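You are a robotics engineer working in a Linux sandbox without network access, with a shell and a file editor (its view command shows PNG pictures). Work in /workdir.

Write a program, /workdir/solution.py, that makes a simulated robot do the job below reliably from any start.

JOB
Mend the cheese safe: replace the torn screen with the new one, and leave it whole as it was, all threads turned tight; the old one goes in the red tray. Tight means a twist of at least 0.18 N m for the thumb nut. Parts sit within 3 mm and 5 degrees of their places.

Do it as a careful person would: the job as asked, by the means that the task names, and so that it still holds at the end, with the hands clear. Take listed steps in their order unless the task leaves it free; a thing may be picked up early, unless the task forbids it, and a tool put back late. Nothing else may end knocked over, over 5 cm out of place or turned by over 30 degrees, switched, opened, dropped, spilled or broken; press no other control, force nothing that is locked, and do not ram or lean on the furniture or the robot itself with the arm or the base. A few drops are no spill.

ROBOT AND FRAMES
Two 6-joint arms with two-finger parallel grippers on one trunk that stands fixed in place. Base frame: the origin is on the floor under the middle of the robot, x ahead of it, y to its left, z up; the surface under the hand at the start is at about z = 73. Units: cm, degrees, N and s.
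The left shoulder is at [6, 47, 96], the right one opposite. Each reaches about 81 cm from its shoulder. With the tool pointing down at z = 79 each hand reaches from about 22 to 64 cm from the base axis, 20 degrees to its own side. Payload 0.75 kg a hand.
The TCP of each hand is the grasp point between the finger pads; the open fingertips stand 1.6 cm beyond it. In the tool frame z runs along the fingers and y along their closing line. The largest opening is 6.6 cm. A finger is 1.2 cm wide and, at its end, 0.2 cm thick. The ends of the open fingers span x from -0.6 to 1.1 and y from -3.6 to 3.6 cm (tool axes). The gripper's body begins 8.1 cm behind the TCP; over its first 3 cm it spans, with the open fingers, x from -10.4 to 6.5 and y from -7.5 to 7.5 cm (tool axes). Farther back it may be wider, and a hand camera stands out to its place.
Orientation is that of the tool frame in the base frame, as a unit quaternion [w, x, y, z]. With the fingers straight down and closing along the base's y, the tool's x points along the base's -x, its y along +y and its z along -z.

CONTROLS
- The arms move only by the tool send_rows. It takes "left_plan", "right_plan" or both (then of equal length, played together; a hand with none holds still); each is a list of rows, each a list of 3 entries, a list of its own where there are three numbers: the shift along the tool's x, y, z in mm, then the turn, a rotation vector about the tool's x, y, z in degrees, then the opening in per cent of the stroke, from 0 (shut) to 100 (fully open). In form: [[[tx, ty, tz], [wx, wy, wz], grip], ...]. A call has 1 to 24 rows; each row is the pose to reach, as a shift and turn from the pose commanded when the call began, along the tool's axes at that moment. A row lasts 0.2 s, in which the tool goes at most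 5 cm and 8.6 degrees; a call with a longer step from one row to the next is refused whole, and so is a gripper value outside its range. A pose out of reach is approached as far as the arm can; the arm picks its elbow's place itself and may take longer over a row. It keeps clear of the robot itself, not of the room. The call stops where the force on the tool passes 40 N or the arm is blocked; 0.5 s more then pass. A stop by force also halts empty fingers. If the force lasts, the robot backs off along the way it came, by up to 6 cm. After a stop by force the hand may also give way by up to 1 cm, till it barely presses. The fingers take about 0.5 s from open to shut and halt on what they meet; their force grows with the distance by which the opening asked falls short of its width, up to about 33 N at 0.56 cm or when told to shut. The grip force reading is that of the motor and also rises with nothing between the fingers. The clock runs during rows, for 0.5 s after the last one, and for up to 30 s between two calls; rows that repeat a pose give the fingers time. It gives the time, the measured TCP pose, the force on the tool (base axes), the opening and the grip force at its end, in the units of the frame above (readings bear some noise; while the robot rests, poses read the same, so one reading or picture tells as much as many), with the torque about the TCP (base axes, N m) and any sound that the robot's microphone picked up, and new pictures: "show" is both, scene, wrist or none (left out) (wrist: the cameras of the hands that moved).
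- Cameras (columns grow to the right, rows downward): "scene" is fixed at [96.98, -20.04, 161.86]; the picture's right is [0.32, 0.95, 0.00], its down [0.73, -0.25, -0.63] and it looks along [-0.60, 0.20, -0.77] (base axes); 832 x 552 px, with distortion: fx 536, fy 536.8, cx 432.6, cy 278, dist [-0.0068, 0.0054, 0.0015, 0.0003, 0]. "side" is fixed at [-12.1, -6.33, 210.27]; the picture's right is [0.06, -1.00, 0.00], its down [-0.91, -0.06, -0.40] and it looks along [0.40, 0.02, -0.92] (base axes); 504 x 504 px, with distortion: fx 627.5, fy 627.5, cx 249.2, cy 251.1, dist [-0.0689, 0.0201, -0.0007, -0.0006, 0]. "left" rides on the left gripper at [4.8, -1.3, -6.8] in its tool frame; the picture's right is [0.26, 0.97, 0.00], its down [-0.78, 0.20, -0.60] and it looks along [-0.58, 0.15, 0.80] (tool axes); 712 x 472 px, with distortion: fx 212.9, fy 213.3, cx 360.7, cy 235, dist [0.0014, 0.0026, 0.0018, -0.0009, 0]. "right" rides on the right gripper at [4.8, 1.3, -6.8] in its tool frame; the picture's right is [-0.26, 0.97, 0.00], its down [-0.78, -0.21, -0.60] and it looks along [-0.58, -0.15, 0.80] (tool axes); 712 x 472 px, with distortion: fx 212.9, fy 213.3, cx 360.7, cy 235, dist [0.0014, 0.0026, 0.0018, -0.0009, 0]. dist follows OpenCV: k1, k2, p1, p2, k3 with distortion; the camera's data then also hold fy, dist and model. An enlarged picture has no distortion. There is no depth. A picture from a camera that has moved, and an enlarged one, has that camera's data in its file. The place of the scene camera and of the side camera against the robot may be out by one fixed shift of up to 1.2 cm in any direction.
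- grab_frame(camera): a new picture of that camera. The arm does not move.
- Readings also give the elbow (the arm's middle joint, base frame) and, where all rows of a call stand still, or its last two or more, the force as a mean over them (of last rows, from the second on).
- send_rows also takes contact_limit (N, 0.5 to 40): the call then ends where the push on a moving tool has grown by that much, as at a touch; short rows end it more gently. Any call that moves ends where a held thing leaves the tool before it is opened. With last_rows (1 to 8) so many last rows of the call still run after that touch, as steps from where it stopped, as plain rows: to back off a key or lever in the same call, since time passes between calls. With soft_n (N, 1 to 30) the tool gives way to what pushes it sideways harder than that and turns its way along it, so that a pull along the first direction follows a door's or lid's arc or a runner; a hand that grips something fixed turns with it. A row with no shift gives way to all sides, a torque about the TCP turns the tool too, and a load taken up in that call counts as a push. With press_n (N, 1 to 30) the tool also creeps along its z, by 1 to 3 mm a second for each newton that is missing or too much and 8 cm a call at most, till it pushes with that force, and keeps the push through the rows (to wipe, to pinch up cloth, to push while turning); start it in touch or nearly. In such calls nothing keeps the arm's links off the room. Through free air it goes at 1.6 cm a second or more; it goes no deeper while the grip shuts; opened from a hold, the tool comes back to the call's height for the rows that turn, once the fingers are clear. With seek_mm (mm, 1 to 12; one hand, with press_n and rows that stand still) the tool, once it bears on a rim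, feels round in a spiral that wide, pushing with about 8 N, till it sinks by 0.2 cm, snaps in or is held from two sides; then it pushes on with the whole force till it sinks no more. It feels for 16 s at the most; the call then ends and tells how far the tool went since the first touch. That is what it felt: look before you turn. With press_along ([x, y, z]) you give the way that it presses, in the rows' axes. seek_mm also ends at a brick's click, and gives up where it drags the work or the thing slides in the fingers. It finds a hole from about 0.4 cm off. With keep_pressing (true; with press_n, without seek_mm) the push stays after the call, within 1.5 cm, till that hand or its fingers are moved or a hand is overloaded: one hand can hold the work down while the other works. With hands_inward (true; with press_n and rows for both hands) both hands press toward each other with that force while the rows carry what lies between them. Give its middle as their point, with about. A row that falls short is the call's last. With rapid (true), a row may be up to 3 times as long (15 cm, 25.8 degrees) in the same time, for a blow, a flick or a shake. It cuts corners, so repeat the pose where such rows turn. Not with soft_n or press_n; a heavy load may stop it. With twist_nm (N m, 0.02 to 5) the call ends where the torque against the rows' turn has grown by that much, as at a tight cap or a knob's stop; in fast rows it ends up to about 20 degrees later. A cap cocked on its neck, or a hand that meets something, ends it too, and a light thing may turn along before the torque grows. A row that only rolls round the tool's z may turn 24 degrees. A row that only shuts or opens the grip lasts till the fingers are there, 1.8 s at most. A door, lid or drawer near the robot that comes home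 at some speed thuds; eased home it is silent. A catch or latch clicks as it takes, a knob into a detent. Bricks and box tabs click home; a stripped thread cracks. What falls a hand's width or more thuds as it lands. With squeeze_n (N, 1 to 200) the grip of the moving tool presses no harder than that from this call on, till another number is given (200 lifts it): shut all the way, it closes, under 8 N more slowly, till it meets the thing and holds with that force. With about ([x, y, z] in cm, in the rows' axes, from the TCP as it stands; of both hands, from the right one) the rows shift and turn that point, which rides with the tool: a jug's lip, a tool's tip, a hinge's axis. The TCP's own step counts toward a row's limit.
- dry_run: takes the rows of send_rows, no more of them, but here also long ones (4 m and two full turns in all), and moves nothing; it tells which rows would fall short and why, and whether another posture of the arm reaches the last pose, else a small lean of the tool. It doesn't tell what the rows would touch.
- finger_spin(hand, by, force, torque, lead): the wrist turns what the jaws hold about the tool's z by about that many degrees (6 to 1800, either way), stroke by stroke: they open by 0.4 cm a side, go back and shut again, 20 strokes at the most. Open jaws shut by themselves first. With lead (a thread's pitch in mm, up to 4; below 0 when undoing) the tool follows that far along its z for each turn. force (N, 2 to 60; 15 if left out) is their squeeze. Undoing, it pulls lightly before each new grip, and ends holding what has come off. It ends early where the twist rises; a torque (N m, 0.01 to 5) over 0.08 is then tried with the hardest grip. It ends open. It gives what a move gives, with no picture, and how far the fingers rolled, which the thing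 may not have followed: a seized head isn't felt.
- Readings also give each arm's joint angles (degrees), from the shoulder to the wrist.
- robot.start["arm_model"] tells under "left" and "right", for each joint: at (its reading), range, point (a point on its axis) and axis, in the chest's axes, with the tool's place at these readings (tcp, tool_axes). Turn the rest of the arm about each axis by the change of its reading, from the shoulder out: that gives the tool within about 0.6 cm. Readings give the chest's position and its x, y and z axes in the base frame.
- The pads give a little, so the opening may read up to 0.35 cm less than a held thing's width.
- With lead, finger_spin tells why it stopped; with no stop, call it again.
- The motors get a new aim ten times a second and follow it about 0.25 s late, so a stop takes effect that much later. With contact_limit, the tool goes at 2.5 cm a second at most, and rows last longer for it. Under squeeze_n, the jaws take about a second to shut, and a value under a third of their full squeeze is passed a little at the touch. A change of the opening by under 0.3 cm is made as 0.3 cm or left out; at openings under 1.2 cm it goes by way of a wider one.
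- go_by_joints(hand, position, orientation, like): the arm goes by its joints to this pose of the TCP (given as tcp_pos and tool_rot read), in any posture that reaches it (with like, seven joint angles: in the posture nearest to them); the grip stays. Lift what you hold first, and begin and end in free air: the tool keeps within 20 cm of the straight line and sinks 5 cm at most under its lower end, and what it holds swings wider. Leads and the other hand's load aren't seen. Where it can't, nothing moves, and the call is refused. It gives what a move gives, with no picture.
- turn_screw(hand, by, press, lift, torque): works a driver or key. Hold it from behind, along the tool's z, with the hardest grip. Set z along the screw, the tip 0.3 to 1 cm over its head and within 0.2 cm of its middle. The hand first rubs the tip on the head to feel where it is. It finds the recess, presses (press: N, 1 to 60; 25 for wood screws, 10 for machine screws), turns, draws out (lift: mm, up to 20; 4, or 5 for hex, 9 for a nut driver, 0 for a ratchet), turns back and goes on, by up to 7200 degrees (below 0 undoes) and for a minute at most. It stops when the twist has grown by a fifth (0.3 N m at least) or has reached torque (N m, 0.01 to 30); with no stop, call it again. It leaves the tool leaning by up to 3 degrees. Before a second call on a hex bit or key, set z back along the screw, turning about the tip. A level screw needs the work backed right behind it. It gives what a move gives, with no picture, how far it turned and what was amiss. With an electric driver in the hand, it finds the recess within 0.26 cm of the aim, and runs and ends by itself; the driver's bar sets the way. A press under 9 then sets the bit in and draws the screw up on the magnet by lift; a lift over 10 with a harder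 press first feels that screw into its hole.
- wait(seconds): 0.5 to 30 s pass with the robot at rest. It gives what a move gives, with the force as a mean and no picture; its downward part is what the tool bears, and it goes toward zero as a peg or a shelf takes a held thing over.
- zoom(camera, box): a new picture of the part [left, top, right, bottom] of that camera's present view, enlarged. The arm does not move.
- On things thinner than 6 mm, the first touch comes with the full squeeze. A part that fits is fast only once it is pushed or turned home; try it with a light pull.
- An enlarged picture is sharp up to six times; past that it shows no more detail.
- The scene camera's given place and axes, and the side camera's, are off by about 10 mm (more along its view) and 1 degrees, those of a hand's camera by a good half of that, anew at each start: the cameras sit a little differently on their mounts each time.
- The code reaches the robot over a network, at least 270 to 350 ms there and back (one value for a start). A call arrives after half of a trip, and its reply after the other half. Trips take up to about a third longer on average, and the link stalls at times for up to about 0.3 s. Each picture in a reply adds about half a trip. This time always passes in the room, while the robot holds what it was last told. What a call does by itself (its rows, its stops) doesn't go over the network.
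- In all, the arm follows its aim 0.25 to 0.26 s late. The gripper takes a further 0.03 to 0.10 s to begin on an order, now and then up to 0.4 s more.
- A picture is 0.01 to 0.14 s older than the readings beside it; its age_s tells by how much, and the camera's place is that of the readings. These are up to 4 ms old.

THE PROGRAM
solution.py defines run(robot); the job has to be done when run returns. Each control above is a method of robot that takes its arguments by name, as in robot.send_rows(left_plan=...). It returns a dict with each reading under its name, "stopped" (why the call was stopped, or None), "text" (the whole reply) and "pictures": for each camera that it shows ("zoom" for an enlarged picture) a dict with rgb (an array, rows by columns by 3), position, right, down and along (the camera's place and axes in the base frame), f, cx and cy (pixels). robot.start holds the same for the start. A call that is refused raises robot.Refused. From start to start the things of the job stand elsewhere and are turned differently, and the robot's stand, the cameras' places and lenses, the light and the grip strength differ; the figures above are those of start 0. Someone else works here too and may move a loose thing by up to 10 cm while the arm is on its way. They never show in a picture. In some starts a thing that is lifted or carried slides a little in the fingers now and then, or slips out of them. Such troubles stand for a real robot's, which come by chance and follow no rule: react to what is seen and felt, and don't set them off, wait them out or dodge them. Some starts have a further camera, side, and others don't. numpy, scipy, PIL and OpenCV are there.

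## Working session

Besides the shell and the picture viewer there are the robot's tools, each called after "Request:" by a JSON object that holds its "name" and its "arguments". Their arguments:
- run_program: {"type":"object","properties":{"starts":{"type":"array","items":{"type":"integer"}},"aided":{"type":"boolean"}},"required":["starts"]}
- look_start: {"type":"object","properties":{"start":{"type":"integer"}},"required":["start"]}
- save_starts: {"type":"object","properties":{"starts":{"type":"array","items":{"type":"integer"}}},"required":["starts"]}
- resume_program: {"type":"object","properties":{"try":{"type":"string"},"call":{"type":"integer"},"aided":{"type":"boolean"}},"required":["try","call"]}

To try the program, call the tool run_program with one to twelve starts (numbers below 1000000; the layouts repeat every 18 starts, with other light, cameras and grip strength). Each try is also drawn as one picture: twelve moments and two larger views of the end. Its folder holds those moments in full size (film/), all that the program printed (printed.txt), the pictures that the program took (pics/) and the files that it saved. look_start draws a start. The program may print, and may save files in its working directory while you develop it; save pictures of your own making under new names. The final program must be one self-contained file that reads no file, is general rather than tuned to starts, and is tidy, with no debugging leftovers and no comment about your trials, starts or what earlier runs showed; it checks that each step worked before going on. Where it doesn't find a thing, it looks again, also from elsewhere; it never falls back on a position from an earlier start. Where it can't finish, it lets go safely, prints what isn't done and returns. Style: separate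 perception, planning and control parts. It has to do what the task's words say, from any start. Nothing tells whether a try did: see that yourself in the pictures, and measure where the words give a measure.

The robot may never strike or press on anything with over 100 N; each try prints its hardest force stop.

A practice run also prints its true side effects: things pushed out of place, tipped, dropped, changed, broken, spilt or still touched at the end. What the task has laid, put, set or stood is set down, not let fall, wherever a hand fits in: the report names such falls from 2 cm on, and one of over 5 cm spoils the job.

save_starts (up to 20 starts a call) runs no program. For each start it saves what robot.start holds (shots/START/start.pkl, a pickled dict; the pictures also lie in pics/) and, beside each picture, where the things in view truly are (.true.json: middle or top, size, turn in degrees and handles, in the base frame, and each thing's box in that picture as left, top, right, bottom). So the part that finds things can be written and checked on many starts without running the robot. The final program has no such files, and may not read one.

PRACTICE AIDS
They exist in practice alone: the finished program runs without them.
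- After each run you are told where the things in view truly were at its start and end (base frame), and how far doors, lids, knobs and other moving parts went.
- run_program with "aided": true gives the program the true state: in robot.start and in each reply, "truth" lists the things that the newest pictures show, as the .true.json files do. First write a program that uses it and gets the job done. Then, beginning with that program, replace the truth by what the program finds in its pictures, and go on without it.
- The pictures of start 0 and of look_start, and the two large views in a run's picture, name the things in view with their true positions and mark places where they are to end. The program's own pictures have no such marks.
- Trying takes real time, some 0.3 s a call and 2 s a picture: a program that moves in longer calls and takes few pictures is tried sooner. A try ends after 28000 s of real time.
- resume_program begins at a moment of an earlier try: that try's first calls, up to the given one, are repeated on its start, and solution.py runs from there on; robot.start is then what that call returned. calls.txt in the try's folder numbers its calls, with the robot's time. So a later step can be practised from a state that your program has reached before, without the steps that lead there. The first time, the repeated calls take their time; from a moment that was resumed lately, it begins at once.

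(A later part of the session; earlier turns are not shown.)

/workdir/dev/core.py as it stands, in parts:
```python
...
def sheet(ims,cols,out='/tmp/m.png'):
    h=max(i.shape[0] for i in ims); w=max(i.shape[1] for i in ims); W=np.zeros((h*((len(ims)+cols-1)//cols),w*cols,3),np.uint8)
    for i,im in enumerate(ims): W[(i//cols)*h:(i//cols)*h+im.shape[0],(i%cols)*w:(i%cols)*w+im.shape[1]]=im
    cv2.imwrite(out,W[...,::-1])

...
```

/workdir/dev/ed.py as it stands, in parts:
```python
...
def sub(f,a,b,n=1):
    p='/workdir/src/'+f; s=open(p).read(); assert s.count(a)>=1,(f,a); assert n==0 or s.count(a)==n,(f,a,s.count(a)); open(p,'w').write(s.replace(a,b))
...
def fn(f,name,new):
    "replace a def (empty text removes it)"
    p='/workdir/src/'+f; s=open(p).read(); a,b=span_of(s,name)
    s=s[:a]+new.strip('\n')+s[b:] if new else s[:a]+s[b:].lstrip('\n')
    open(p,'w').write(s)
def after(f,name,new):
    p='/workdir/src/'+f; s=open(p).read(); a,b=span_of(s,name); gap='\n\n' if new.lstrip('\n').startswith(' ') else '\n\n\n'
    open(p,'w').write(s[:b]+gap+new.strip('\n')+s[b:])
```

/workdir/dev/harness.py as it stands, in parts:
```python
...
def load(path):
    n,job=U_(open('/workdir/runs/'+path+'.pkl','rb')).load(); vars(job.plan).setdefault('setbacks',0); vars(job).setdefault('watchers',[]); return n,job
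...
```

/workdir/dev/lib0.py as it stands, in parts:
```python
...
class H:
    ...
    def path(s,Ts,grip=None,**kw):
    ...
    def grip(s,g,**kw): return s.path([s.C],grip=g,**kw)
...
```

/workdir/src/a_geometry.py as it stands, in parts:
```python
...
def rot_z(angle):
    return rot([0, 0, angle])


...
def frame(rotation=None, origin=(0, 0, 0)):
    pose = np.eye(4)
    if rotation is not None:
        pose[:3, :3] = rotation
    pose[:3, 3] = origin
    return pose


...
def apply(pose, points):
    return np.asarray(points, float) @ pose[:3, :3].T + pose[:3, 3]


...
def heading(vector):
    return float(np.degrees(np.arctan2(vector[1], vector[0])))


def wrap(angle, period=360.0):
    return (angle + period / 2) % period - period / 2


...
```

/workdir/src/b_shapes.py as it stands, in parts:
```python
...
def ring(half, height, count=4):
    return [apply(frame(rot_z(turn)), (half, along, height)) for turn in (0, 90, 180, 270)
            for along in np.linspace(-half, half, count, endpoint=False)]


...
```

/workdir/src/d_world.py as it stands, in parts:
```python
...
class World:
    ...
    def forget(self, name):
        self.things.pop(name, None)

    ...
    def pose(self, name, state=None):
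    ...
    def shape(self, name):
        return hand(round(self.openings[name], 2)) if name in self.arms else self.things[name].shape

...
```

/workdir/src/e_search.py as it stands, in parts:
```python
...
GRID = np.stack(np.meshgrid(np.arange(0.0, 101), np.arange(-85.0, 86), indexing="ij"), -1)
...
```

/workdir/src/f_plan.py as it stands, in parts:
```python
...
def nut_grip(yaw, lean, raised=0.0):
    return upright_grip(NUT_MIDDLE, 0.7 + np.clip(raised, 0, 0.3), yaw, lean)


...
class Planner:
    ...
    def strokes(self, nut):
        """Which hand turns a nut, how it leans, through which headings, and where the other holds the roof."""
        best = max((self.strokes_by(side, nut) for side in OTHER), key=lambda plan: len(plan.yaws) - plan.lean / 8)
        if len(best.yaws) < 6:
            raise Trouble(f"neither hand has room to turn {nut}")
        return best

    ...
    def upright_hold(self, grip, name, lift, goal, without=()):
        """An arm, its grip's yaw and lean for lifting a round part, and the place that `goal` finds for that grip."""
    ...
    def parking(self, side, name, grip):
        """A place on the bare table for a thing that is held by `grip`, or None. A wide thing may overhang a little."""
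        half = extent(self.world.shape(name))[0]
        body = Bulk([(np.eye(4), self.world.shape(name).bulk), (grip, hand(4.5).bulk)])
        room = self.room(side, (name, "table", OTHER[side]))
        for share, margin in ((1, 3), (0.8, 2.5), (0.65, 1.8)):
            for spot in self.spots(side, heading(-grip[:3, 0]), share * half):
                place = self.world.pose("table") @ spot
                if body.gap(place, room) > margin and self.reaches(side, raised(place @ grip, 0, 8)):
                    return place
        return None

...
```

```bash
cd /workdir; cat src/i_job.py
```

```text
# ======================================================================== the job

class Job(Crew):
    """The steps of the mending, in their order. Each can be taken up again from wherever it was broken off."""
    TOUR = [(0, 20, 0, 16), (35, 25, 60, 14), (0, 10, 130, 13), (-35, 25, 0, 14), (0, 15, -70, 13),
            (0, 15, -130, 13), (0, 35, 0, 15)]
    NUTS = ("first nut", "second nut")
    TIGHT, FIRM = 0.18, 0.28

    def __init__(self, robot):
        super().__init__(robot)
        self.slot, self.end, self.studs, self.lost = None, None, {}, {}
        self.undone = dict.fromkeys(self.NUTS, 0.0)

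    def steps(self):
        first, second = self.NUTS
        return [("find the safe", self.find_safe), ("find the new screen and the tray", self.find_rest),
                ("take off the first nut", self.take_off, first), ("take off the second nut", self.take_off, second),
                ("take off the roof", self.take_off_roof), ("pull out the torn screen", self.pull_screen),
                ("lay the torn screen in the tray", self.lay_screen), ("put in the new screen", self.put_in_screen),
                ("put the roof back", self.put_on_roof),
                ("put the second nut back", self.put_on, second), ("tighten the second nut", self.tighten, second),
                ("put the first nut back", self.put_on, first), ("tighten the first nut", self.tighten, first),
                ("draw the hands clear", self.retire)]

    def parent(self, name):
        return self.world.things[name].parent

    # -------------------------------------------------------------------- setbacks

    def attempt(self, step, *args):
        """Do a step; after a setback, get clear, find what has gone astray and do it again."""
        for tries_left in range(4, -1, -1):
            try:
                for name in list(self.lost):
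                    self.find_again(name)
                return step(*args)
            except Trouble as trouble:
                NOTE("SETBACK", repr(trouble))
                self.take_stock(trouble)
                if not tries_left:
                    raise

    def take_stock(self, trouble):
        world = self.world
        self.plan.setbacks += 1
        for side, arm in self.arms.items():
            arm.take_in(self.robot.wait(seconds=0.5))
            if arm.empty or not arm.loaded:
                arm.loaded = False
                for name in world.held(side):
                    self.lost[name] = world.pose(name)
                    world.put(name, "table", self.AWAY, np.zeros(6))
        if isinstance(trouble, Moved) and self.parent(trouble.name) not in OTHER:
            self.lost[trouble.name] = world.pose(trouble.name)
        for side in OTHER:
            try:
                self.withdraw(side)
            except Stopped:
                continue

    def seats(self, name):
        """The places in other things where a part may sit."""
        if name in self.studs:
            return [("safe", self.studs[name] @ shift(z=THREAD))]
        if name == "roof":
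            return [("safe", ROOF_SEAT @ frame(rot_z(turn))) for turn in (0, 180)]
        if name in ("torn screen", "new screen"):
            return [("safe", SLOTS[self.slot]), ("holder", HOLDER_SLOT)]
        return []

    def find_again(self, name):
        """Find a thing that has been moved or has slipped from a hand."""
        world, last, shape = self.world, self.lost[name], self.world.shape(name)
        for parent, seat in self.seats(name):
            if norm((world.pose(parent) @ seat - last)[:2, 3]) < 1.5:
                world.put(name, parent, seat, (0.1, 0.1, 0.3, 1, 1, 0.3), shape)
                if all(picture and world.observe(picture, name, search=True) for picture in self.views(name)):
                    del self.lost[name]
                    return
        area = near(last[:3, 3], 30)
        if name == "holder":
            world.forget("new screen")
            self.find_holder(area)
        elif name in ("safe", "tray"):
            self.find(name, shape, area=area)
            turn = 90 * round((heading(last[:3, 0]) - heading(world.pose(name)[:3, 0])) / 90)
            world.put(name, "table", world.within("table", name) @ frame(rot_z(turn)), on_table(0.15, 0.6))
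        else:
            self.find(name, shape, (2, 2, 0.6, 6, 6, 5 * (shape is not NUT)), area)
        NOTE("found", name, step_of(world.pose(name)))
        del self.lost[name]

    # -------------------------------------------------------------------- looking round

    def find_safe(self):
        """Find the safe, and learn the arms' and cameras' errors by looking at it from many sides."""
        world = self.world
        self.find("safe", SHUT_SAFE)
        for side in self.plan.by_distance(world.pose("safe")[:3, 3]):
            self.retire(OTHER[side])
            for index, (swing, lean, roll, distance) in enumerate(self.TOUR):
                middle = apply(world.pose("safe"), (0, 0, ROOF_TOP))
                picture = self.regard(side, middle, distance, bearings=[self.plan.bearing(side, middle) + swing],
                                      leans=range(lean, 58, 3), rolls=[roll])
                if picture:
                    if index == 0:
                        world.balance(picture)
                    if index in (0, 3):
                        world.observe(picture, side)
                    if not world.observe(picture, "safe", search=index < 3):
                        self.confirm(picture, "safe")
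        self.retire()
        for camera in set(world.cameras) - set(OTHER):
            picture = self.look(camera)
            world.observe(picture, "safe", search=True)
            world.balance(picture)
        world.reshape("safe", ROOFED_SAFE)
        self.studs = dict(zip(self.NUTS, sorted(STUDS, key=lambda stud: -min(
            norm((world.pose("safe") @ stud)[:3, 3] - arm.shoulder) for arm in world.arms.values()))))
        for nut, stud in self.studs.items():
            world.put(nut, "safe", stud, (0.08, 0.08, 0.02, 0, 0, 0), NUT)

    def find_holder(self, area):
        self.find("holder", FULL_HOLDER, area=area)
        self.world.reshape("holder", HOLDER)
        self.world.put("new screen", "holder", HOLDER_SLOT, (0.1, 0.1, 0.05, 0, 1.5, 0.3), SCREEN)

    def find_rest(self):
        world = self.world
        area = (GRID[..., 0] > 18) & ~near(world.pose("safe")[:3, 3], 11)
        self.find_holder(area)
        self.find("tray", TRAY, area=area)
        self.retire()
        for camera in set(world.cameras) - set(OTHER):
            picture = self.look(camera)
            for name in ("tray", "holder", "new screen"):
                world.observe(picture, name, search=name != "new screen")
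        self.plan.bare = bare_table(self.survey())
        world.put("roof", "safe", ROOF_SEAT, np.zeros(6), ROOF)
        place = self.plan.upright_hold(knob_grip, "roof", 3.6, self.roof_parking, self.NUTS)[-1]
        world.forget("roof")
        world.put("room for the roof", "table", inv(world.pose("table")) @ place, np.zeros(6), Shape([], ROOF.bulk, []))

    def take(self, name, grip, goal, width):
        """Have a round part in a hand that can bring it to a goal. Returns that hand and the goal's place."""
        world, side = self.world, self.parent(name)
        if side in OTHER:
            self.feel(side, name)
            place = goal(side, world.within(name, side))
            if place is not None:
                return side, place
            self.park(side, name)
        side, yaw, lean, place = self.plan.upright_hold(grip, name, 3.6, goal)
        NOTE("take", name, side, yaw, lean)
        self.retire(OTHER[side])
        self.approach(side, name, lambda pose: unturned(pose) @ grip(yaw, lean), width + 2)
        self.grasp(side, name, width)
        arm = self.arms[side]
        arm.draw_up(3.6, 0.4)
        self.feel(side, name)
        arm.go(self.plan.overhead(side, arm.pose, arm.pose[2, 3] + 2), 1.0)
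        return side, place

    def park(self, side, name):
        place = self.plan.parking(side, name, self.world.within(name, side))
        if place is None:
            raise Trouble(f"there is no room on the table for the {name}")
        self.set_down(side, name, place, 4.6)

    # -------------------------------------------------------------------- nuts

    def height(self, nut):
        """How far a nut stands over the roof."""
        return self.world.within("safe", nut)[2, 3] - ROOF_TOP

    def begin_strokes(self, nut):
        """Bring one hand round a nut, with the other bearing on the roof so that the safe stays put."""
        world, plan = self.world, self.plan.strokes(nut)
        NOTE("plan", plan.side, plan.lean, plan.yaws[0], plan.yaws[-1])
        helper, touch = self.arms[OTHER[plan.side]], inv(world.pose("safe")) @ plan.helper
        self.retire(plan.side)
        helper.open_to(0)
        self.travel(helper.side, shift(z=4) @ plan.helper)
        self.confirm(self.look(helper.side), "safe")
        helper.go(shift(z=0.8) @ world.pose("safe") @ touch, 1.0)
        helper.go(shift(z=-1.0) @ world.pose("safe") @ touch, 0.3, free=False)
        self.approach(plan.side, nut, lambda _: self.on_nut(nut, plan, np.median(plan.yaws)), 4.0)
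        return plan

    def end_strokes(self, plan):
        self.arms[OTHER[plan.side]].rise(3, 0.8, free=False)
        self.retire(OTHER[plan.side])

    def on_nut(self, nut, plan, yaw):
        return shift(*self.world.pose(nut)[:3, 3]) @ nut_grip(yaw, plan.lean, self.height(nut))

    def swing(self, nut, plan, last):
        """Let go of a nut and go round it with open fingers, then see where it stands."""
        arm, pace, middle = self.arms[plan.side], 8 if plan.lean else 20, np.median(plan.yaws)
        first = middle + wrap(heading(arm.pose[:3, 1]) - 90 - middle)
        arm.open_to(4.0)
        yaws = np.linspace(first, last, int(abs(last - first) / pace) + 2)[1:]
        arm.send(arm.commands_for([self.on_nut(nut, plan, yaw) for yaw in yaws], 1.2 * pace), rapid=True, show="wrist")
        self.world.belief.loosen(nut, (0.01, 0.01, 0.1, 0, 0, 0))
        self.confirm(self.world.picture(plan.side, arm.reply["pictures"][plan.side]), nut)
        arm.settle(self.on_nut(nut, plan, last), 0.25, 0.25, 3)

    def stroke(self, nut, plan, first, last, home, **guard):
        """Take hold of a nut and turn it along its thread, steering it towards the place where it belongs."""
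        arm, pace = self.arms[plan.side], 8 if plan.lean else 20
        self.swing(nut, plan, first)
        stray = (home - self.world.pose(nut)[:3, 3]) * (1, 1, 0)
        stray *= 0.45 / max(norm(stray), 0.45)
        climb = np.array([0, 0, PITCH * (last - first) / 360])
        poses = [shift(*climb * share + stray * min(1, 3 * share)) @ self.on_nut(nut, plan, first + share * (last - first))
                 for share in np.linspace(0, 1, int(abs(last - first) / pace) + 2)[1:]]
        commands = [arm.command] + arm.commands_for(poses, 1.2 * pace)
        arm.send(commands + commands[-1:], [0.0] * (len(commands) + 1), False, rapid=True, **guard)
        NOTE("stroke", nut, round(self.height(nut), 2), stray, arm.twist, arm.reading("force"), arm.opening)
        if arm.opening < NUT_WIDTH / 2:
            raise Moved(nut)

    def take_off(self, nut):
        world = self.world
        if self.parent(nut) == "safe":
            plan = self.begin_strokes(nut)
            arm, home = self.arms[plan.side], world.pose(nut)[:3, 3]
            while self.undone[nut] < THREAD + 0.3 * PITCH or self.height(nut) < THREAD / 2:
                if self.undone[nut] > 3 * THREAD:
                    raise Trouble(f"the {nut} does not come loose")
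                self.stroke(nut, plan, plan.yaws[0], plan.yaws[-1], home)
                self.undone[nut] += PITCH * np.ptp(plan.yaws) / 360
            self.undone[nut] = THREAD - PITCH
            self.swing(nut, plan, np.median(plan.yaws))
            self.grasp(plan.side, nut, NUT_WIDTH)
            arm.draw_up(1.8, 0.3)
            arm.go(self.plan.overhead(plan.side, arm.pose, arm.pose[2, 3] + 3), 1.0)
            self.end_strokes(plan)
        if self.parent(nut) in OTHER:
            self.park(self.parent(nut), nut)
        world.put(nut + " stud", "safe", self.studs[nut], (0.1, 0.1, 0, 0, 0, 0), STUD)

    def put_on(self, nut):
        world, stud = self.world, nut + " stud"

        def goal(side, grip):
            top = world.pose(stud)[:3, 3] + (0, 0, THREAD)
            yaws = self.plan.bearing(side, top) - heading(-grip[:3, 0]) + np.array([0, -20, 20, -40, 40])
            return self.plan.setting(side, grip, [frame(rot_z(yaw), top) for yaw in yaws], 2.5, [nut, stud])

        if self.parent(nut) != "safe":
            side, place = self.take(nut, nut_grip, goal, NUT_WIDTH)
            turn = (inv(world.pose("safe")) @ place)[:3, :3]

            def over_stud(height):
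                return frame(turn, apply(world.within("safe", stud), (0, 0, height)))

            self.present(side, nut, over_stud(STUD_TOP - ROOF_TOP))
            self.fit_in(side, nut, over_stud(STUD_TOP - ROOF_TOP), NUT_FITTING)
            self.push_home(side, nut, over_stud(THREAD))
            self.arms[side].open_to(4.2)
            world.put(nut, "safe", unturned(over_stud(THREAD)), (0.08, 0.08, 0.1, 0, 0, 0))
            self.arms[side].rise(4, 1.0)
            if not world.observe(self.look(side), nut):
                raise Moved(nut)
        world.forget(stud)

    def nip(self, nut, plan, friction):
        """Turn a seated nut on in small steps with the hardest grip. Returns the highest twist that it took."""
        arm, first, twists = self.arms[plan.side], plan.yaws[-1], []
        self.swing(nut, plan, first)
        arm.shut()
        for yaw in first - np.arange(5, min(np.ptp(plan.yaws), 46), 5):
            arm.send(arm.commands_for([self.on_nut(nut, plan, yaw)]) * 2, free=False)
            twists.append((arm.twist - friction) / np.cos(np.radians(plan.lean)))
            if sum(twist > self.FIRM for twist in twists) == 2 or twists[-1] < max(twists) - 0.1 > 0.1:
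                break
        NOTE("nip", nut, self.height(nut), friction, np.array(twists))
        return max(twists)

    def tighten(self, nut):
        self.put_on(nut)
        plan, world = self.begin_strokes(nut), self.world
        arm, home = self.arms[plan.side], world.pose(nut)[:3, 3]
        frictions, twists = [0.17], []
        while sum(twist > self.TIGHT + (0.08 if len(twists) < 4 else 0.03) for twist in twists) < 2:
            if len(frictions) * np.ptp(plan.yaws) > 720 * THREAD / PITCH or len(twists) > 15:
                raise Trouble(f"the {nut} does not get tight")
            try:
                if not twists or twists[-1] < self.TIGHT / 2:
                    self.stroke(nut, plan, plan.yaws[-1], plan.yaws[0], home, twist_nm=0.12)
                    if arm.twist < np.median(frictions) + 0.1 or self.height(nut) > 0.2:
                        frictions.append(arm.twist)
                        continue
            except Stopped:
                if "torque" not in arm.reply["stopped"]:
                    raise
            twists.append(self.nip(nut, plan, np.median(frictions)))
        self.swing(nut, plan, np.median(plan.yaws))
        arm.rise(4, 1.0)
        self.end_strokes(plan)

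    # -------------------------------------------------------------------- roof

    def roof_parking(self, side, grip):
        return self.plan.parking(side, "roof", grip)

    def take_off_roof(self):
        world = self.world
        if "roof" not in world.things:
            world.forget("room for the roof")
            world.put("roof", "safe", ROOF_SEAT, (0.05, 0.05, 0.01, 0, 0, 0.3), ROOF)
            world.reshape("safe", open_safe())
        side, place = self.take("roof", knob_grip, self.roof_parking, KNOB_WIDTH)
        world.belief.loosen("safe", on_table(0.2, 1))
        self.set_down(side, "roof", place, 4.6)

    def put_on_roof(self):
        world = self.world

        def goal(side, grip):
            places = [world.pose("safe") @ ROOF_SEAT @ frame(rot_z(turn)) for turn in (0, 180)]
            places.sort(key=lambda place: abs(wrap(heading(-(place @ grip)[:3, 0]) - self.plan.bearing(side, place[:3, 3]))))
            return self.plan.setting(side, grip, places, 3.5, ["roof"], spare=1.5)

        if self.parent("roof") != "safe":
            side, place = self.take("roof", knob_grip, goal, KNOB_WIDTH)
            seat = ROOF_SEAT @ frame(rot_z(180 * round(heading((inv(world.pose("safe")) @ place)[:3, 0]) / 180)))
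            mouth = shift(z=STUD_TOP - POST_TOP) @ seat
            self.present(side, "roof", mouth)
            self.fit_in(side, "roof", mouth, ROOF_FITTING)
            self.push_home(side, "roof", seat)
            self.arms[side].open_to(4.6)
            world.put("roof", "safe", seat, (0.1, 0.1, 0.1, 0.5, 0.5, 0.5))
            self.arms[side].rise(3, 1.0)
            self.confirm(self.look(side), "roof")
            NOTE("seated", step_of(inv(seat) @ world.within("safe", "roof")))
        world.forget("roof")
        world.reshape("safe", ROOFED_SAFE)
        world.belief.loosen("safe", on_table(0.15, 0.6))

    # -------------------------------------------------------------------- screens

    def find_tear(self):
        """Look at the screens, the nearest first, till one shows a tear from two sides."""
        world = self.world
        for slot in sorted(range(4), key=lambda slot: (world.pose("safe") @ SLOTS[slot])[0, 3]):
            areas = []
            for swing in (-25, 25):
                mesh = world.pose("safe") @ SLOTS[slot] @ shift(z=8)
                facing = heading(mesh[:3, 0] * np.sign(mesh[0, 0] + 1e-6))
                for side in self.plan.by_distance(mesh[:3, 3]):
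                    self.retire(OTHER[side])
                    picture = self.regard(side, mesh[:3, 3], 15, bearings=[facing + swing, facing + 180 + swing],
                                          leans=(25, 15, 35, 45))
                    if picture:
                        self.confirm(picture, "safe")
                        areas.append(tear_area(world, picture, slot))
                        break
            NOTE("tear", slot, np.array(areas))
            if areas and min(areas) > 0.8:
                return slot
        raise Trouble("no screen shows a tear")

    def pull_screen(self):
        world, name = self.world, "torn screen"
        if self.slot is None:
            self.slot = self.find_tear()
            world.reshape("safe", open_safe(self.slot))
            world.put(name, "safe", SLOTS[self.slot], (0.04, 0.04, 0.03, 0, 0, 0), SCREEN)
        if self.parent(name) != "safe":
            return
        for side in self.plan.by_distance(world.pose("tray")[:3, 3])[::-1]:
            hold = self.plan.screen_hold(side, [self.plan.slot_stand(self.slot)])
            if hold:
                break
        else:
            raise Trouble("neither hand can pull the torn screen out")
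        self.retire(OTHER[side])
        self.approach(side, name, lambda place: place @ hold[0], 3.0)
        self.grasp(side, name, SCREEN_THICK)
        self.arms[side].draw_up(SCREEN_LIFT, 0.7)
        self.feel(side, name)

    def pass_over(self, name):
        """Pass a screen from the hand that holds it to the other, which takes it by a side bar."""
        world, giver = self.world, self.arms[self.parent(name)]
        taker = self.arms[OTHER[giver.side]]
        place, grip = self.plan.handover(giver.side, world.within(name, giver.side))
        self.retire(taker.side)
        self.travel(giver.side, self.holding(giver.side, name, place))
        self.feel(giver.side, name)
        taker.open_to(4.0)
        self.travel(taker.side, world.pose(name) @ grip @ shift(z=-7))
        world.track_held(name, [self.look(side) for side in (giver.side, taker.side, "scene")])
        for depth in (3, 0):
            taker.go(world.pose(name) @ grip @ shift(z=-depth), 1.0)
            world.observe(self.look(taker.side), name)
        taker.settle(world.pose(name) @ grip, 0.15, 0.15, 3)
        self.grasp(taker.side, name, SCREEN_THICK)
        giver.open_to(4.0)
        giver.go(giver.pose @ shift(z=-5), 1.0)
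        self.retire(giver.side)

    def lay_screen(self):
        world, name = self.world, "torn screen"
        self.pull_screen()
        if self.parent(name) not in OTHER:
            raise Trouble("the torn screen lies on the table")
        if abs(world.within(name, self.parent(name))[2, 3] - SCREEN_TALL / 2) > 3:
            self.pass_over(name)
        side = self.parent(name)
        arm = self.arms[side]
        self.feel(side, name)
        self.travel(side, shift(z=5) @ self.plan.laying(side, 4.0)[0])
        self.confirm(self.look(side), "tray")
        standing, path = self.plan.laying(side, 4.0)
        arm.go(shift(z=1) @ standing, 1.0)
        arm.go(shift(z=-0.1) @ standing, 0.3, free=False)
        arm.open_to(4.0)
        world.put(name, "tray", self.AWAY, np.zeros(6))
        arm.follow(path, free=False)
        self.look(side)
        self.retire(side)

    def put_in_screen(self):
        world, name = self.world, "new screen"
        if self.parent(name) == "holder":
            for slot, side in product(self.plan.entry_stands(self.slot), self.plan.by_distance(world.pose(name)[:3, 3])):
                holder = Stand([world.pose(name)], 3, self.plan.room(side, (name, OTHER[side])), 0)
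                hold = self.plan.screen_hold(side, [holder, slot])
                if hold:
                    break
            else:
                raise Trouble("neither hand can bring the new screen to the safe")
            self.end = inv(world.pose("safe")) @ hold[1][1]
            NOTE("hold", side, slot.lift, slot.spare, step_of(hold[0]))
            self.retire(OTHER[side])
            self.approach(side, name, lambda place: place @ hold[0], 3.0)
            self.grasp(side, name, SCREEN_THICK)
            self.arms[side].draw_up(3, 0.5)
            self.withdraw(side)
        if self.parent(name) in OTHER:
            side, end = self.parent(name), self.end
            mouth = shift(z=POST_TOP - end[2, 3]) @ end
            self.present(side, name, mouth, 2.0)
            self.fit_in(side, name, mouth, SCREEN_FITTING)
            self.push_home(side, name, end)
            self.arms[side].open_to(2.5)
            seat = shift(z=SLOTS[self.slot][2, 3] - end[2, 3]) @ end
            world.put(name, "safe", seat, (0.05, 0.05, 0.4, 0, 0, 0))
            self.arms[side].rise(5, 1.0)
            self.confirm(self.look(side), name)
            NOTE("seated", step_of(inv(seat) @ world.within("safe", name)))
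        if self.parent(name) != "safe":
            raise Trouble("the new screen lies on the table")
        world.forget(name)
        world.reshape("safe", open_safe())
```

```bash
cd /workdir; cat dev/core.py dev/harness.py dev/ed.py dev/v.py dev/t19.py; cat solution.py
```

```text
import glob,pickle,json,sys,os
TRACE=lambda *a:None
SEEN=lambda *a:None
NOTE=lambda *a:None
for _f in sorted(glob.glob('/workdir/src/[a-z]_*.py')): exec(compile(open(_f).read(),_f,'exec'),globals())
np.set_printoptions(precision=2,suppress=True,linewidth=200)
def get(th,n): return [t for t in th if t['name']==n]
def truth(s):
    th={}
    for f in glob.glob(f'/workdir/shots/{s}/pics/*.true.json'):
        for t in json.load(open(f))['things']:
            th[(t['name'],tuple(t.get('centre',t.get('top'))))]=t
    return list(th.values())
def safe_frame(t): return frame(rot_z(t['yaw']+90),[t['centre'][0],t['centre'][1],73])
def rpose(r,h):
    q=r[h+'_tool_rot']; return frame(Rotation.from_quat([q[1],q[2],q[3],q[0]]).as_matrix(),r[h+'_tcp_pos'])
def draw(pic,pts,good=None,k=1,im=None):
    if im is None: im=cv2.resize(pic.rgb,None,fx=k,fy=k,interpolation=cv2.INTER_CUBIC)
    for j,p in enumerate(pic.project(pts)):
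        if abs(p).max()<5000: cv2.circle(im,tuple(int(round(v*16)) for v in (p+.5)*k-.5),13,(0,255,0) if good is None or good[j] else (255,0,255),-1,cv2.LINE_AA,4)
    return im
def sheet(ims,cols,out='/tmp/m.png'):
    h=max(i.shape[0] for i in ims); w=max(i.shape[1] for i in ims); W=np.zeros((h*((len(ims)+cols-1)//cols),w*cols,3),np.uint8)
    for i,im in enumerate(ims): W[(i//cols)*h:(i//cols)*h+im.shape[0],(i%cols)*w:(i%cols)*w+im.shape[1]]=im
    cv2.imwrite(out,W[...,::-1])

def loadpic(run,n,cam):
    d=json.load(open(f'/workdir/runs/{run}/pics/{n:03d}_{cam}.json')); d['rgb']=cv2.imread(f'/workdir/runs/{run}/pics/{n:03d}_{cam}.png')[...,::-1].copy(); return d
"development only: logging, checkpoints, truth"
import core,time,os,pickle,copy,sys,traceback,re
from core import *
LOG=open('log.txt','a',buffering=1)
def log(*a): print(*a,file=LOG)
CUR={}
class Tap:
    "counts calls and keeps the newest truth"
    def __init__(s,robot):
        s._r=robot; s.start=robot.start; s.Refused=robot.Refused; s.n=0; s.truth=robot.start.get('truth'); s.t=robot.start.get('time_s',0); s.t0=time.time(); CUR['robot']=s
    def __getattr__(s,name):
        if name.startswith('_'): raise AttributeError(name)
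        f=getattr(s._r,name)
        def call(**kw):
            s.n+=1; r=f(**kw)
            if r.get('truth'): s.truth=r['truth']
            s.t=r.get('time_s',s.t)
            for c in r.get('pictures') or {}: open('picidx.txt','a').write(f'{s.n} {c}\n')
            extra={k:v for k,v in r.items() if not k.startswith(('left','right','chest','stopped in')) and k not in('stops so far','text','truth','pictures','time_s','arm_model','taken') and v and name!='zoom'}
            if extra: log(f'  !! call {s.n} {name}',extra)
            return r
        return call
    def __reduce__(s): return (type(None),())
    def tr(s,*names): return ' '.join(f"[{t['name']} {t.get('centre')} {t.get('yaw')} {t.get('tilt')}]" for t in s.truth or [] if t['name'] in names)
last=[None]; SAVE=[True]
def _trace(*a): last[0]=a
def _seen(p,n,f,st,su):
    k=getattr(p,'k',None) or CUR['robot'].n; p.k=k
    log(f'     see {k} {p.camera} {n} {f.share:.2f} {f.count} {st} chi {su:.1f}')
    if SAVE[0]:
        a=last[0]; pts=a[2].points
        p.dbg=draw(p,apply(f.pose,pts),a[3],im=getattr(p,'dbg',None))
        cv2.imwrite(f'dbg_{k:04d}_{p.camera}.jpg',p.dbg[...,::-1])
def _note(*a):
    r=CUR['robot']
    if a[0] in('hover','ends') and r.truth and 'world' in CUR:
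        W=CUR['world']; h=[n for sd in OTHER for n in W.held(sd)][0]; tn={'roof':'safe roof','new screen':'new screen'}.get(h,'thumb nut'); mid={'roof':2,'new screen':6.45}.get(h,.8)
        sf=get(r.truth,'cheese safe'); bel=apply(W.pose(h),(0,0,mid))-apply(W.pose('safe'),(0,0,8.8))
        if sf and get(r.truth,tn): a+=('visionerr',min((bel-(np.array(t['centre'])-sf[0]['centre']) for t in get(r.truth,tn)),key=norm))
    log(f'n{r.n} t{r.t}',*[round(float(x),2) if isinstance(x,float) else x for x in a])
core.TRACE=_trace; core.SEEN=_seen; core.NOTE=NOTE=_note
def rep(A,tag=''):
    log(f"{tag} n{A.robot.n} t{A.robot.t} P{A.pose[:3,3]} F{A.reading('force')} Tq{A.reading('wrist_torque')} o{A.opening} g{A.reading('grip_force')} q{A.joints}")
OPS=[None]; DEPTH=[0]
def _rec(cls,name):
    f=getattr(cls,name)
    def g(s,*a,**k):
        top=DEPTH[0]==0 and OPS[0] is not None and s in (CUR.get('world'),getattr(CUR.get('world'),'belief',None))
        DEPTH[0]+=1
        try: r=f(s,*a,**k)
        finally: DEPTH[0]-=1
        if top:
            R=CUR['robot']; b=a
            if name=='picture': r.k=R.n; b=(a[0],R.n)
            elif a and isinstance(a[0],Picture): b=(a[0].k,)+a[1:]
            elif name in('track_held','choose'): b=(a[0],[p.k for p in a[1]])+a[2:]
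            P_(OPS[0]).dump((name,b,k,dict(CUR['world'].openings),R.n,R.truth if name=='picture' else None)); OPS[0].flush()
        return r
    setattr(cls,name,g)
for _n in 'put hold reshape forget moved_to picture balance observe track_held choose'.split(): _rec(World,_n)
_rec(Belief,'loosen')
def record(job):
    CUR['world']=job.world; OPS[0]=open('ops.pkl','wb'); P_(OPS[0]).dump(job.world)
def replay(run,hook=None,last=1e9):
    f=open(f'/workdir/runs/{run}/ops.pkl','rb'); W=U_(f).load(); P=pics(run); got={}
    class R: n=0; t=0; truth=None
    CUR['robot']=R
    while True:
        try: name,a,k,W.openings,R.n,th=U_(f).load()
        except EOFError: return W
        if R.n>last: return W
        if name=='picture': R.truth=th; got={a[1]:W.picture(a[0],P[a[1]][1]()),**dict(list(got.items())[:5])}; got[a[1]].k=a[1]; r=got[a[1]]
        elif name=='track_held' and isinstance(a[0],int): a=(a[1],[a[0]]); r=W.track_held(a[0],[got[a[1][0]]])
        elif name in('track_held','choose'): r=getattr(W,name)(a[0],[got[i] for i in a[1]],*a[2:],**k)
        elif name in('balance','observe'): r=getattr(W,name)(got[a[0]],*a[1:],**k)
        else: r=getattr(W.belief if name=='loosen' else W,name)(*a,**k)
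        if hook: hook(W,R,name,a,r)
class P_(pickle.Pickler):
    def persistent_id(s,o):
        if isinstance(o,Shape):
            for k,v in vars(core).items():
                if v is o: return k
            for e in (None,0,1,2,3):
                if o.marks and (o is open_safe(e) or o is open_safe()): return f'open_safe({e})' if o is open_safe(e) else 'open_safe()'
class OldThing(tuple):
    def __new__(c,*a): return Thing(a[0],a[1],np.eye(4),a[2]) if len(a)==3 else Thing(*a)
class U_(pickle.Unpickler):
    def find_class(s,m,n): return OldThing if n=='Thing' else super().find_class(m,n)
    def persistent_load(s,k): return eval(k,vars(core))
def ck(name,job):
    with open(f'ck_{name}.pkl','wb') as f: P_(f).dump((job.robot.n,job))
    log('ck',name,job.robot.n)
def load(path):
    n,job=U_(open('/workdir/runs/'+path+'.pkl','rb')).load(); vars(job.plan).setdefault('setbacks',0); vars(job).setdefault('watchers',[]); return n,job
def unck(robot,path):
    robot.n,job=load(path); job.robot=robot
    for a in job.arms.values(): a.robot=robot
    record(job)
    return job
def state(job):
    W=job.world
    return ' '.join(f"[{n} {W.pose(n)[:3,3]} {heading(W.pose(n)[:3,0]):.0f}]" for n in W.things if W.shape(n).solids and 'stud' not in n)
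def play(job,first=0,last=99):
    r=job.robot
    for k,(title,step,*args) in enumerate(job.steps()):
        if not first<=k<=last: continue
        log(f'== {k} {title} n{r.n} t{r.t} real {time.time()-r.t0:.0f}'); ck(str(k),job)
        try: job.attempt(step,*args) if hasattr(job,'attempt') else step(*args)
        except Exception as e:
            log(traceback.format_exc()); print('FAILED',k,title,repr(e)); return False
        log('   believe',state(job))
        if r.truth: log('   truth',' '.join(f"[{t['name']} {t.get('centre')} {t.get('yaw')} {t.get('tilt')}]" for t in r.truth if t['name'] not in('fly screen','scrap tray')))
    log(f'== end n{r.n} t{r.t} real {time.time()-r.t0:.0f}'); ck('end',job); return True

def pics(run):
    "call number -> (camera, loader)"
    idx=[l.split() for l in open(f'/workdir/runs/{run}/picidx.txt')]; fs=sorted(glob.glob(f'/workdir/runs/{run}/pics/*.png'),key=lambda f:int(os.path.basename(f).split('_')[0]))[-len(idx):]
    return {int(n):(c,lambda f=f,c=c:loadpic(run,int(os.path.basename(f).split('_')[0]),c)) for (n,c),f in zip(idx,fs)}
def auto(robot,last=99):
    "a fresh try, or the checkpoint that matches a resumed one"
    r=Tap(robot); t=robot.start['time_s']
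    if not t:
        job=Job(r); record(job); return play(job,0,last)
    best=None
    for f in sorted(glob.glob('/workdir/runs/*/log.txt')):
        for l in open(f):
            m=re.match(r'== (\w+) .*n(\d+) t([\d.]+) real',l)
            if m and abs(float(m[3])-t)<1.5:
                path=f.split('/')[-2]+'/ck_'+m[1]
                try: j=load(path)[1]
                except Exception as e: log(path,repr(e)); continue
                d=max(norm(j.arms[s].reading('tcp_pos')-robot.start[s+'_tcp_pos']) for s in OTHER); log(path,d)
                if d<1.2 and (not best or d<best[2]+.02): best=path,m[1],d
    log('resume',best); job=unck(r,best[0]); return play(job,int(best[1]),last)
"tiny editing helpers"
import re
def sub(f,a,b,n=1):
    p='/workdir/src/'+f; s=open(p).read(); assert s.count(a)>=1,(f,a); assert n==0 or s.count(a)==n,(f,a,s.count(a)); open(p,'w').write(s.replace(a,b))
def span_of(s,name):
    m=re.search(r'^( *)(def|class) '+name+r'\b',s,re.M); assert m,name
    ind=len(m[1]); e=re.search(r'\n+(?= {0,%d}[^\s)])'%ind,s[m.end():])
    return m.start(),(m.end()+e.start() if e else len(s.rstrip('\n')))
def fn(f,name,new):
    "replace a def (empty text removes it)"
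    p='/workdir/src/'+f; s=open(p).read(); a,b=span_of(s,name)
    s=s[:a]+new.strip('\n')+s[b:] if new else s[:a]+s[b:].lstrip('\n')
    open(p,'w').write(s)
def after(f,name,new):
    p='/workdir/src/'+f; s=open(p).read(); a,b=span_of(s,name); gap='\n\n' if new.lstrip('\n').startswith(' ') else '\n\n\n'
    open(p,'w').write(s[:b]+gap+new.strip('\n')+s[b:])
"compact log: v.py RUN [from_step] [to_step] [-s]"
import sys,re,glob
a=[x for x in sys.argv[1:] if x[0]!='-']; lo=int(a[1]) if len(a)>1 else 0; hi=int(a[2]) if len(a)>2 else 99; k=lo
for f in sorted(glob.glob(f'/workdir/runs/{a[0]}/log.txt')):
    print('#####',f.split('/')[-2]); ns=0
    for l in open(f):
        if l.startswith('== ') and l.split()[1]!='end': k=int(l.split()[1]); ns=0
        if not lo<=k<=hi or l.startswith('ck'): continue
        if l.startswith('     see') and '-s' not in sys.argv:
            m=re.search(r' (\d\.\d\d) (\d+) \[.*chi (\S+)',l)
            if float(m[1])>=.55 and float(m[3])<30 or '-q' in sys.argv: continue
        if l.startswith(('   believe','   truth')) and '-t' not in sys.argv: continue
        if ' stroke ' in l and '-k' not in sys.argv:
            ns+=1
            if ns>1: continue
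        if 'stops so far' in l and 'stopped' not in l: continue
        if l.startswith(('    ^','    ~')): continue
        l=re.sub(r'\s+',' ',l.rstrip()).replace('[ ','[').replace('/workdir/','')
        print(l[:400 if "-t" in sys.argv else 190])
"offline planner test with true poses"
import sys,os; sys.path.insert(0,'/workdir/dev'); os.chdir('/tmp')
from harness import *
def world_of(s):
    st=pickle.load(open(f'/workdir/shots/{s}/start.pkl','rb')); W=World(st); th=truth(s); pl=Planner(W)
    for sd in OTHER: W.joints[sd]=W.arms[sd].inverse(pl.rest(sd))
    T=lambda t,d=0: frame(rot_z(t['yaw']+d),(*t.get('centre',t.get('top'))[:2],0))
    W.put('safe','table',T(get(th,'cheese safe')[0],90),np.zeros(6),open_safe(0))
    W.put('holder','table',T(get(th,'new screen')[0],90),np.zeros(6),HOLDER); W.put('new screen','holder',HOLDER_SLOT,np.zeros(6),SCREEN)
    W.put('tray','table',T((get(th,'red tray')+get(th,'scrap tray'))[0]),np.zeros(6),TRAY)
    return W,pl
if __name__=='__main__':
  for s in map(int,sys.argv[1:]):
    W,plan=world_of(s); name='new screen'; t=time.time()
    for slot, side in product(plan.entry_stands(0), plan.by_distance(W.pose(name)[:3, 3])):
        hold = plan.screen_hold(side, [Stand([W.pose(name)], 3, plan.room(side, (name, OTHER[side])), 0), slot])
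        if hold: break
    print(s,side,slot.lift,slot.spare,hold and (hold[0][1,3].round(1),round(180-tilt(hold[0])),plan.posture(side,shift(z=13)@hold[1][1]@hold[0]).round()),round(time.time()-t))
import sys; sys.path.insert(0,'/workdir/dev')
from harness import *
def run(robot):
    auto(robot)
```

View /workdir/start0/pics/000_scene.png

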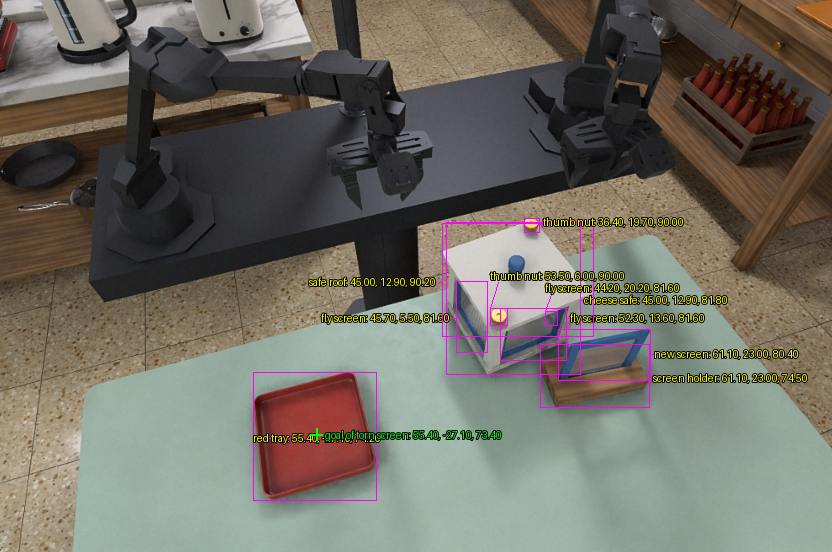

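```bash
cd /workdir; ls runs | tail -14; ls runs/028_start17 | grep -v dbg_; python dev/v.py 028_start17 5 6 -t -s | cut -c1-260 | head -60
```

```text
026_start7
027_start7
028_start0
028_start10
028_start11
028_start12
028_start13
028_start14
028_start15
028_start17
028_start6
028_start7
028_start8
028_start9
calls.txt
ck_0.pkl
ck_1.pkl
ck_10.pkl
ck_11.pkl
ck_12.pkl
ck_13.pkl
ck_2.pkl
ck_3.pkl
ck_4.pkl
ck_5.pkl
ck_6.pkl
ck_7.pkl
ck_8.pkl
ck_9.pkl
ck_end.pkl
film
film.png
log.txt
ops.pkl
picidx.txt
pics
printed.txt
solution.py
##### 028_start17
== 5 pull out the torn screen n244 t575.7 real 1277
 see 246 left safe 0.77 474 [-0.06 -0.03 -0.08 -0.03 0.24 -0.64] chi 1.9
 see 248 left safe 0.70 466 [0.1 -0.06 -0.05 -0.11 0.1 0.32] chi 1.9
n248 t584.9 tear 0 [3.75 4.23]
 see 251 left safe 0.64 384 [-0.22 0.22 -0.04 0.14 0.02 0.15] chi 3.1
 see 251 left torn screen 0.49 88 [-0.05 0.01 0. 0. 0.04 -0. ] chi 1.6
 see 251 left safe 0.65 392 [-0. 0. 0. 0. -0.01 0.01] chi 0.0
 see 251 left torn screen 0.53 108 [-0.05 -0.01 0.01 -0. 0.03 -0.01] chi 1.9
 see 253 left safe 0.64 360 [-0.02 0.06 -0.02 0.01 0.07 0.09] chi 0.4
 see 253 left torn screen 0.61 143 [-0.02 0.02 -0.01 0.01 0.01 0. ] chi 2.5
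 see 255 left safe 0.67 301 [-0.02 0.01 0.01 0.03 0.08 -0.02] chi 0.5
 see 255 left torn screen 0.54 152 [-0.01 0.01 -0.01 0. -0.01 0. ] chi 1.1
n257 t602.4 grasp torn screen left 0.59 33.1
 see 258 left torn screen 0.79 110 [0.02 -0. 0.03 0.09 0. -0.41] chi 0.1
 see 260 left torn screen 0.78 128 [0.03 -0.04 -0.01 -0.49 -0.16 0.11] chi 0.2
 believe [safe [41.97 3.13 72.97] 7] [first nut [41.91 -20.83 72.97] -30] [second nut [60.2 33.01 72.97] 45] [holder [58.7 6.02 72.97] -3] [new screen [58.68 6.04 73.98] -3] [tray [48.17 -38.69 72.97] 38] [roof [44.01 29.02 72.97] -0] [torn screen [34.39 2.62 
 truth [cheese safe [41.6, 3.1, 81.8] -83.0 0] [new screen [58.4, 5.9, 80.4] -93.0 0] [safe roof [44.1, 28.9, 75.0] -90.0 0] [thumb nut [60.1, 32.8, 73.8] -161.0 0] [thumb nut [41.9, -21.2, 73.8] -9.0 0] [torn screen [34.1, 2.4, 95.6] -83.0 0] [screen holder [
== 6 lay the torn screen in the tray n260 t608.0 real 1319
 see 262 left torn screen 0.70 115 [-0. 0.05 0.03 0.36 0. 0.33] chi 0.2
 see 265 right torn screen 0.86 191 [-0.05 -0.39 0.02 -1.22 0.22 -0.26] chi 0.8
 see 267 right torn screen 0.55 173 [-0.31 -1.98 -0.01 -8.85 1.38 0.7 ] chi 14.2
 see 269 right torn screen 0.52 112 [-0.05 0.16 0.06 0.54 0.28 0.12] chi 1.4
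n270 t624.6 grasp torn screen right 0.59 33.2
 see 271 right torn screen 0.67 120 [-0.01 -0.09 0.04 0.16 0.22 -1.18] chi 1.5
 see 275 right torn screen 0.62 132 [-0.06 0.19 0.2 1.48 0.26 0.4 ] chi 0.7
 see 275 right torn screen 0.62 132 [-0.06 0.19 0.2 1.48 0.26 0.4 ] chi 0.7
 see 275 right torn screen 0.66 195 [-0.09 0.63 0.81 -4.21 1.05 1. ] chi 13.9
 see 275 right torn screen 0.64 136 [-0.06 -0.31 -0.23 -2.81 0.18 0.45] chi 1.6
 see 275 right torn screen 0.51 104 [0.08 0.66 0.61 5.76 -0.61 0.74] chi 7.2
 see 275 right torn screen 0.56 125 [-0.07 -0.47 -0.38 -3.85 0.2 0.5 ] chi 2.8
 see 275 right torn screen 0.65 119 [-0.19 0.36 0.41 4.06 0.87 0.55] chi 4.0
 see 275 right torn screen 0.47 116 [-0.05 -0.01 -0.04 -0.43 0.27 -0.24] chi 0.5
 see 275 right torn screen 0.51 121 [-0.21 0.97 1.18 11.11 0.97 0.68] chi 24.2
 see 275 right torn screen 0.46 130 [-0.02 -0. -0.02 -0.19 0.05 -0.25] chi 0.2
 see 275 right torn screen 0.42 79 [-0.18 0.01 0.03 0.24 0.52 0.5 ] chi 1.0
 see 275 right torn screen 0.37 114 [0. 0.07 0.06 0.39 -0.1 -0.25] chi 0.2
 see 275 right torn screen 0.44 90 [-0.25 -0.07 -0.03 -0.38 0.68 1.17] chi 2.2
 see 275 right torn screen 0.30 89 [0.05 -0.24 -0.19 -1.64 -0.51 -0.38] chi 1.2
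 see 275 right torn screen 0.65 72 [-0.09 0.03 0.02 0.19 0.16 -0.44] chi 1.6
 see 275 right torn screen 0.66 195 [-0.09 0.63 0.81 -4.21 1.05 1. ] chi 13.9
 see 278 right tray 0.95 78 [-0.1 -0.03 -0.02 -0.04 0.05 -0.03] chi 0.4
 believe [safe [41.96 3.13 72.98] 7] [first nut [41.91 -20.83 72.98] -30] [second nut [60.2 33. 72.98] 45] [holder [58.69 6.01 72.98] -3] [new screen [58.68 6.03 73.99] -3] [tray [48.14 -38.74 72.98] 38] [roof [44.01 29.01 72.98] -0] [torn screen [48.14 -38.74
 truth [cheese safe [41.6, 3.1, 81.8] -83.0 0] [new screen [58.4, 5.9, 80.4] -93.0 0] [safe roof [44.1, 28.9, 75.0] -90.0 0] [thumb nut [60.1, 32.8, 73.8] -161.0 0] [thumb nut [41.9, -21.2, 73.8] -9.0 0] [torn screen [52.2, -36.4, 75.2] -141.0 90] [red tray [4
```

```bash
cd /workdir; cp -r src bak/src_05; cat > /tmp/e2.py <<'EOF'
import sys; sys.path.insert(0,'/workdir/dev')
from ed import *
after('e_search.py','bare_table','''
def inland(bare):
    """For each cell of the grid, how far it is from the table's edge."""
    top = cv2.fillConvexPoly(np.zeros(bare.shape, np.uint8), cv2.convexHull(cv2.findNonZero(np.uint8(bare > 2.5))), 1)
    return cv2.distanceTransform(np.pad(top, 1), cv2.DIST_L2, 5)[1:-1, 1:-1]
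''')
fn('f_plan.py','spots','''
    def spots(self, side, facing, half, origin):
        """Places on the bare table for a square of some half width: first those handy, inland and near `origin`."""
        offsets = GRID - self.world.arms[side].shoulder[:2]
        bearings, reach = np.degrees(np.arctan2(offsets[..., 1], offsets[..., 0])), norm(offsets, axis=-1)
        merit = np.minimum(inland(self.bare), 14) / 4 - norm(GRID - origin[:2], axis=-1) / 10 - abs(reach - 44) / 12
        bare, spots = np.pad(self.bare, 20), []
        for yaw in range(0, 360, 15):
            cells = np.round(apply(frame(rot_z(yaw)), ring(half, 0, 6) + ring(half / 2, 0))[:, :2] + 20).astype(int)
            free = np.min([bare[x:x + len(GRID), y:y + GRID.shape[1]] for x, y in cells], 0)
            swing = wrap(yaw + facing - bearings)
            score = merit + np.minimum(free, 5) - abs(swing) / 50
            usable = (free > 1.9) & (abs(swing) < 80) & (reach < 75)
            spots += [(score[x, y], *GRID[x, y], yaw) for x, y in np.argwhere(usable) if x % 2 == y % 2 == 0]
        return [frame(rot_z(yaw), (x, y, 0)) for _, x, y, yaw in sorted(spots, reverse=True)]
''')
sub('f_plan.py','self.spots(side, heading(-grip[:3, 0]), share * half):','self.spots(side, heading(-grip[:3, 0]), share * half, self.world.pose(name)[:3, 3]):')
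EOF
python /tmp/e2.py; cat > dev/t32.py <<'EOF'
"parking choices offline, from checkpoints 2 of a run"
import sys,os; sys.path.insert(0,'/workdir/dev'); os.chdir('/tmp')
from harness import *
import matplotlib; matplotlib.use('Agg'); import matplotlib.pyplot as plt
runs=sorted(glob.glob('/workdir/runs/028_*'))
fig,ax=plt.subplots(3,4,figsize=(18,10))
for a,r in zip(ax.ravel(),runs):
    n,job=load(r.split('/')[-1]+'/ck_2'); W=job.world; pl=job.plan; t=time.time()
    W.forget('room for the roof'); W.put("roof", "safe", ROOF_SEAT, np.zeros(6), ROOF)
    place = pl.upright_hold(knob_grip, "roof", 3.6, job.roof_parking, job.NUTS)[-1]; W.forget('roof')
    W.put("room for the roof", "table", inv(W.pose("table")) @ place, np.zeros(6), Shape([], ROOF.bulk, []))
    for nut in job.NUTS:
        p=pl.strokes(nut); g=nut_grip(np.median(p.yaws),p.lean); o=W.pose(nut)[:3,3]
        sp=pl.parking(p.side,nut,g); a.plot([o[1],sp[1,3]],[o[0],sp[0,3]],'r' if p.side=='right' else 'y')
        W.put(nut,'table',inv(W.pose('table'))@sp,np.zeros(6))
    a.imshow(np.minimum(pl.bare,5)+np.minimum(inland(pl.bare),14)/2,extent=(-85.5,85.5,100.5,-.5))
    for nm in W.things:
        for s in W.shape(nm).bulk[:1]:
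            if nm!='table': P=apply(W.pose(nm),s.wire); a.plot(P[:,1],P[:,0],'.',ms=1.5,c='w' if 'roof' not in nm else 'm')
    a.set_xlim(-70,70); a.set_ylim(90,20); a.set_title(r[-7:]+f' {time.time()-t:.0f}s')
plt.tight_layout(); plt.savefig('/tmp/m.png',dpi=80)
EOF
python dev/t32.py
```

```text
Traceback (most recent call last):
  File "/workdir/dev/t32.py", line 4, in <module>
    import matplotlib; matplotlib.use('Agg'); import matplotlib.pyplot as plt
    ^^^^^^^^^^^^^^^^^
ModuleNotFoundError: No module named 'matplotlib'
```

```bash
cd /workdir; cat > dev/t32.py <<'EOF'
"parking choices offline, from checkpoints 2 of a run"
import sys,os; sys.path.insert(0,'/workdir/dev'); os.chdir('/tmp')
from harness import *
runs=sorted(glob.glob('/workdir/runs/028_*')); ims=[]
px=lambda p:(int((85-p[1])*3),int((100-p[0])*3))
for r in runs:
    n,job=load(r.split('/')[-1]+'/ck_2'); W=job.world; pl=job.plan; t=time.time()
    im=cv2.resize(np.uint8(np.minimum(pl.bare,5)*14+np.minimum(inland(pl.bare),14)*6)[::-1,::-1],None,fx=3,fy=3,interpolation=0); im=np.dstack([im]*3).copy()
    W.forget('room for the roof'); W.put("roof", "safe", ROOF_SEAT, np.zeros(6), ROOF)
    place = pl.upright_hold(knob_grip, "roof", 3.6, job.roof_parking, job.NUTS)[-1]; W.forget('roof')
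    W.put("room for the roof", "table", inv(W.pose("table")) @ place, np.zeros(6), Shape([], ROOF.bulk, []))
    for nut in job.NUTS:
        p=pl.strokes(nut); g=nut_grip(np.median(p.yaws),p.lean); o=W.pose(nut)[:3,3]
        sp=pl.parking(p.side,nut,g); cv2.line(im,px(o),px(sp[:3,3]),(255,0,0) if p.side=='right' else (255,255,0),2)
        W.put(nut,'table',inv(W.pose('table'))@sp,np.zeros(6))
    for nm in W.things:
        for s in W.shape(nm).bulk[:1]:
            if nm!='table':
                for P in apply(W.pose(nm),s.wire): cv2.circle(im,px(P),1,(0,255,0) if 'roof' not in nm else (255,0,255),-1)
    cv2.putText(im,r[-7:]+f' {time.time()-t:.0f}s',(50,50),0,.6,(0,255,255)); ims.append(im[30:250,40:-40])
sheet(ims,3)
EOF
python dev/t32.py
```

```text
(no output)
```

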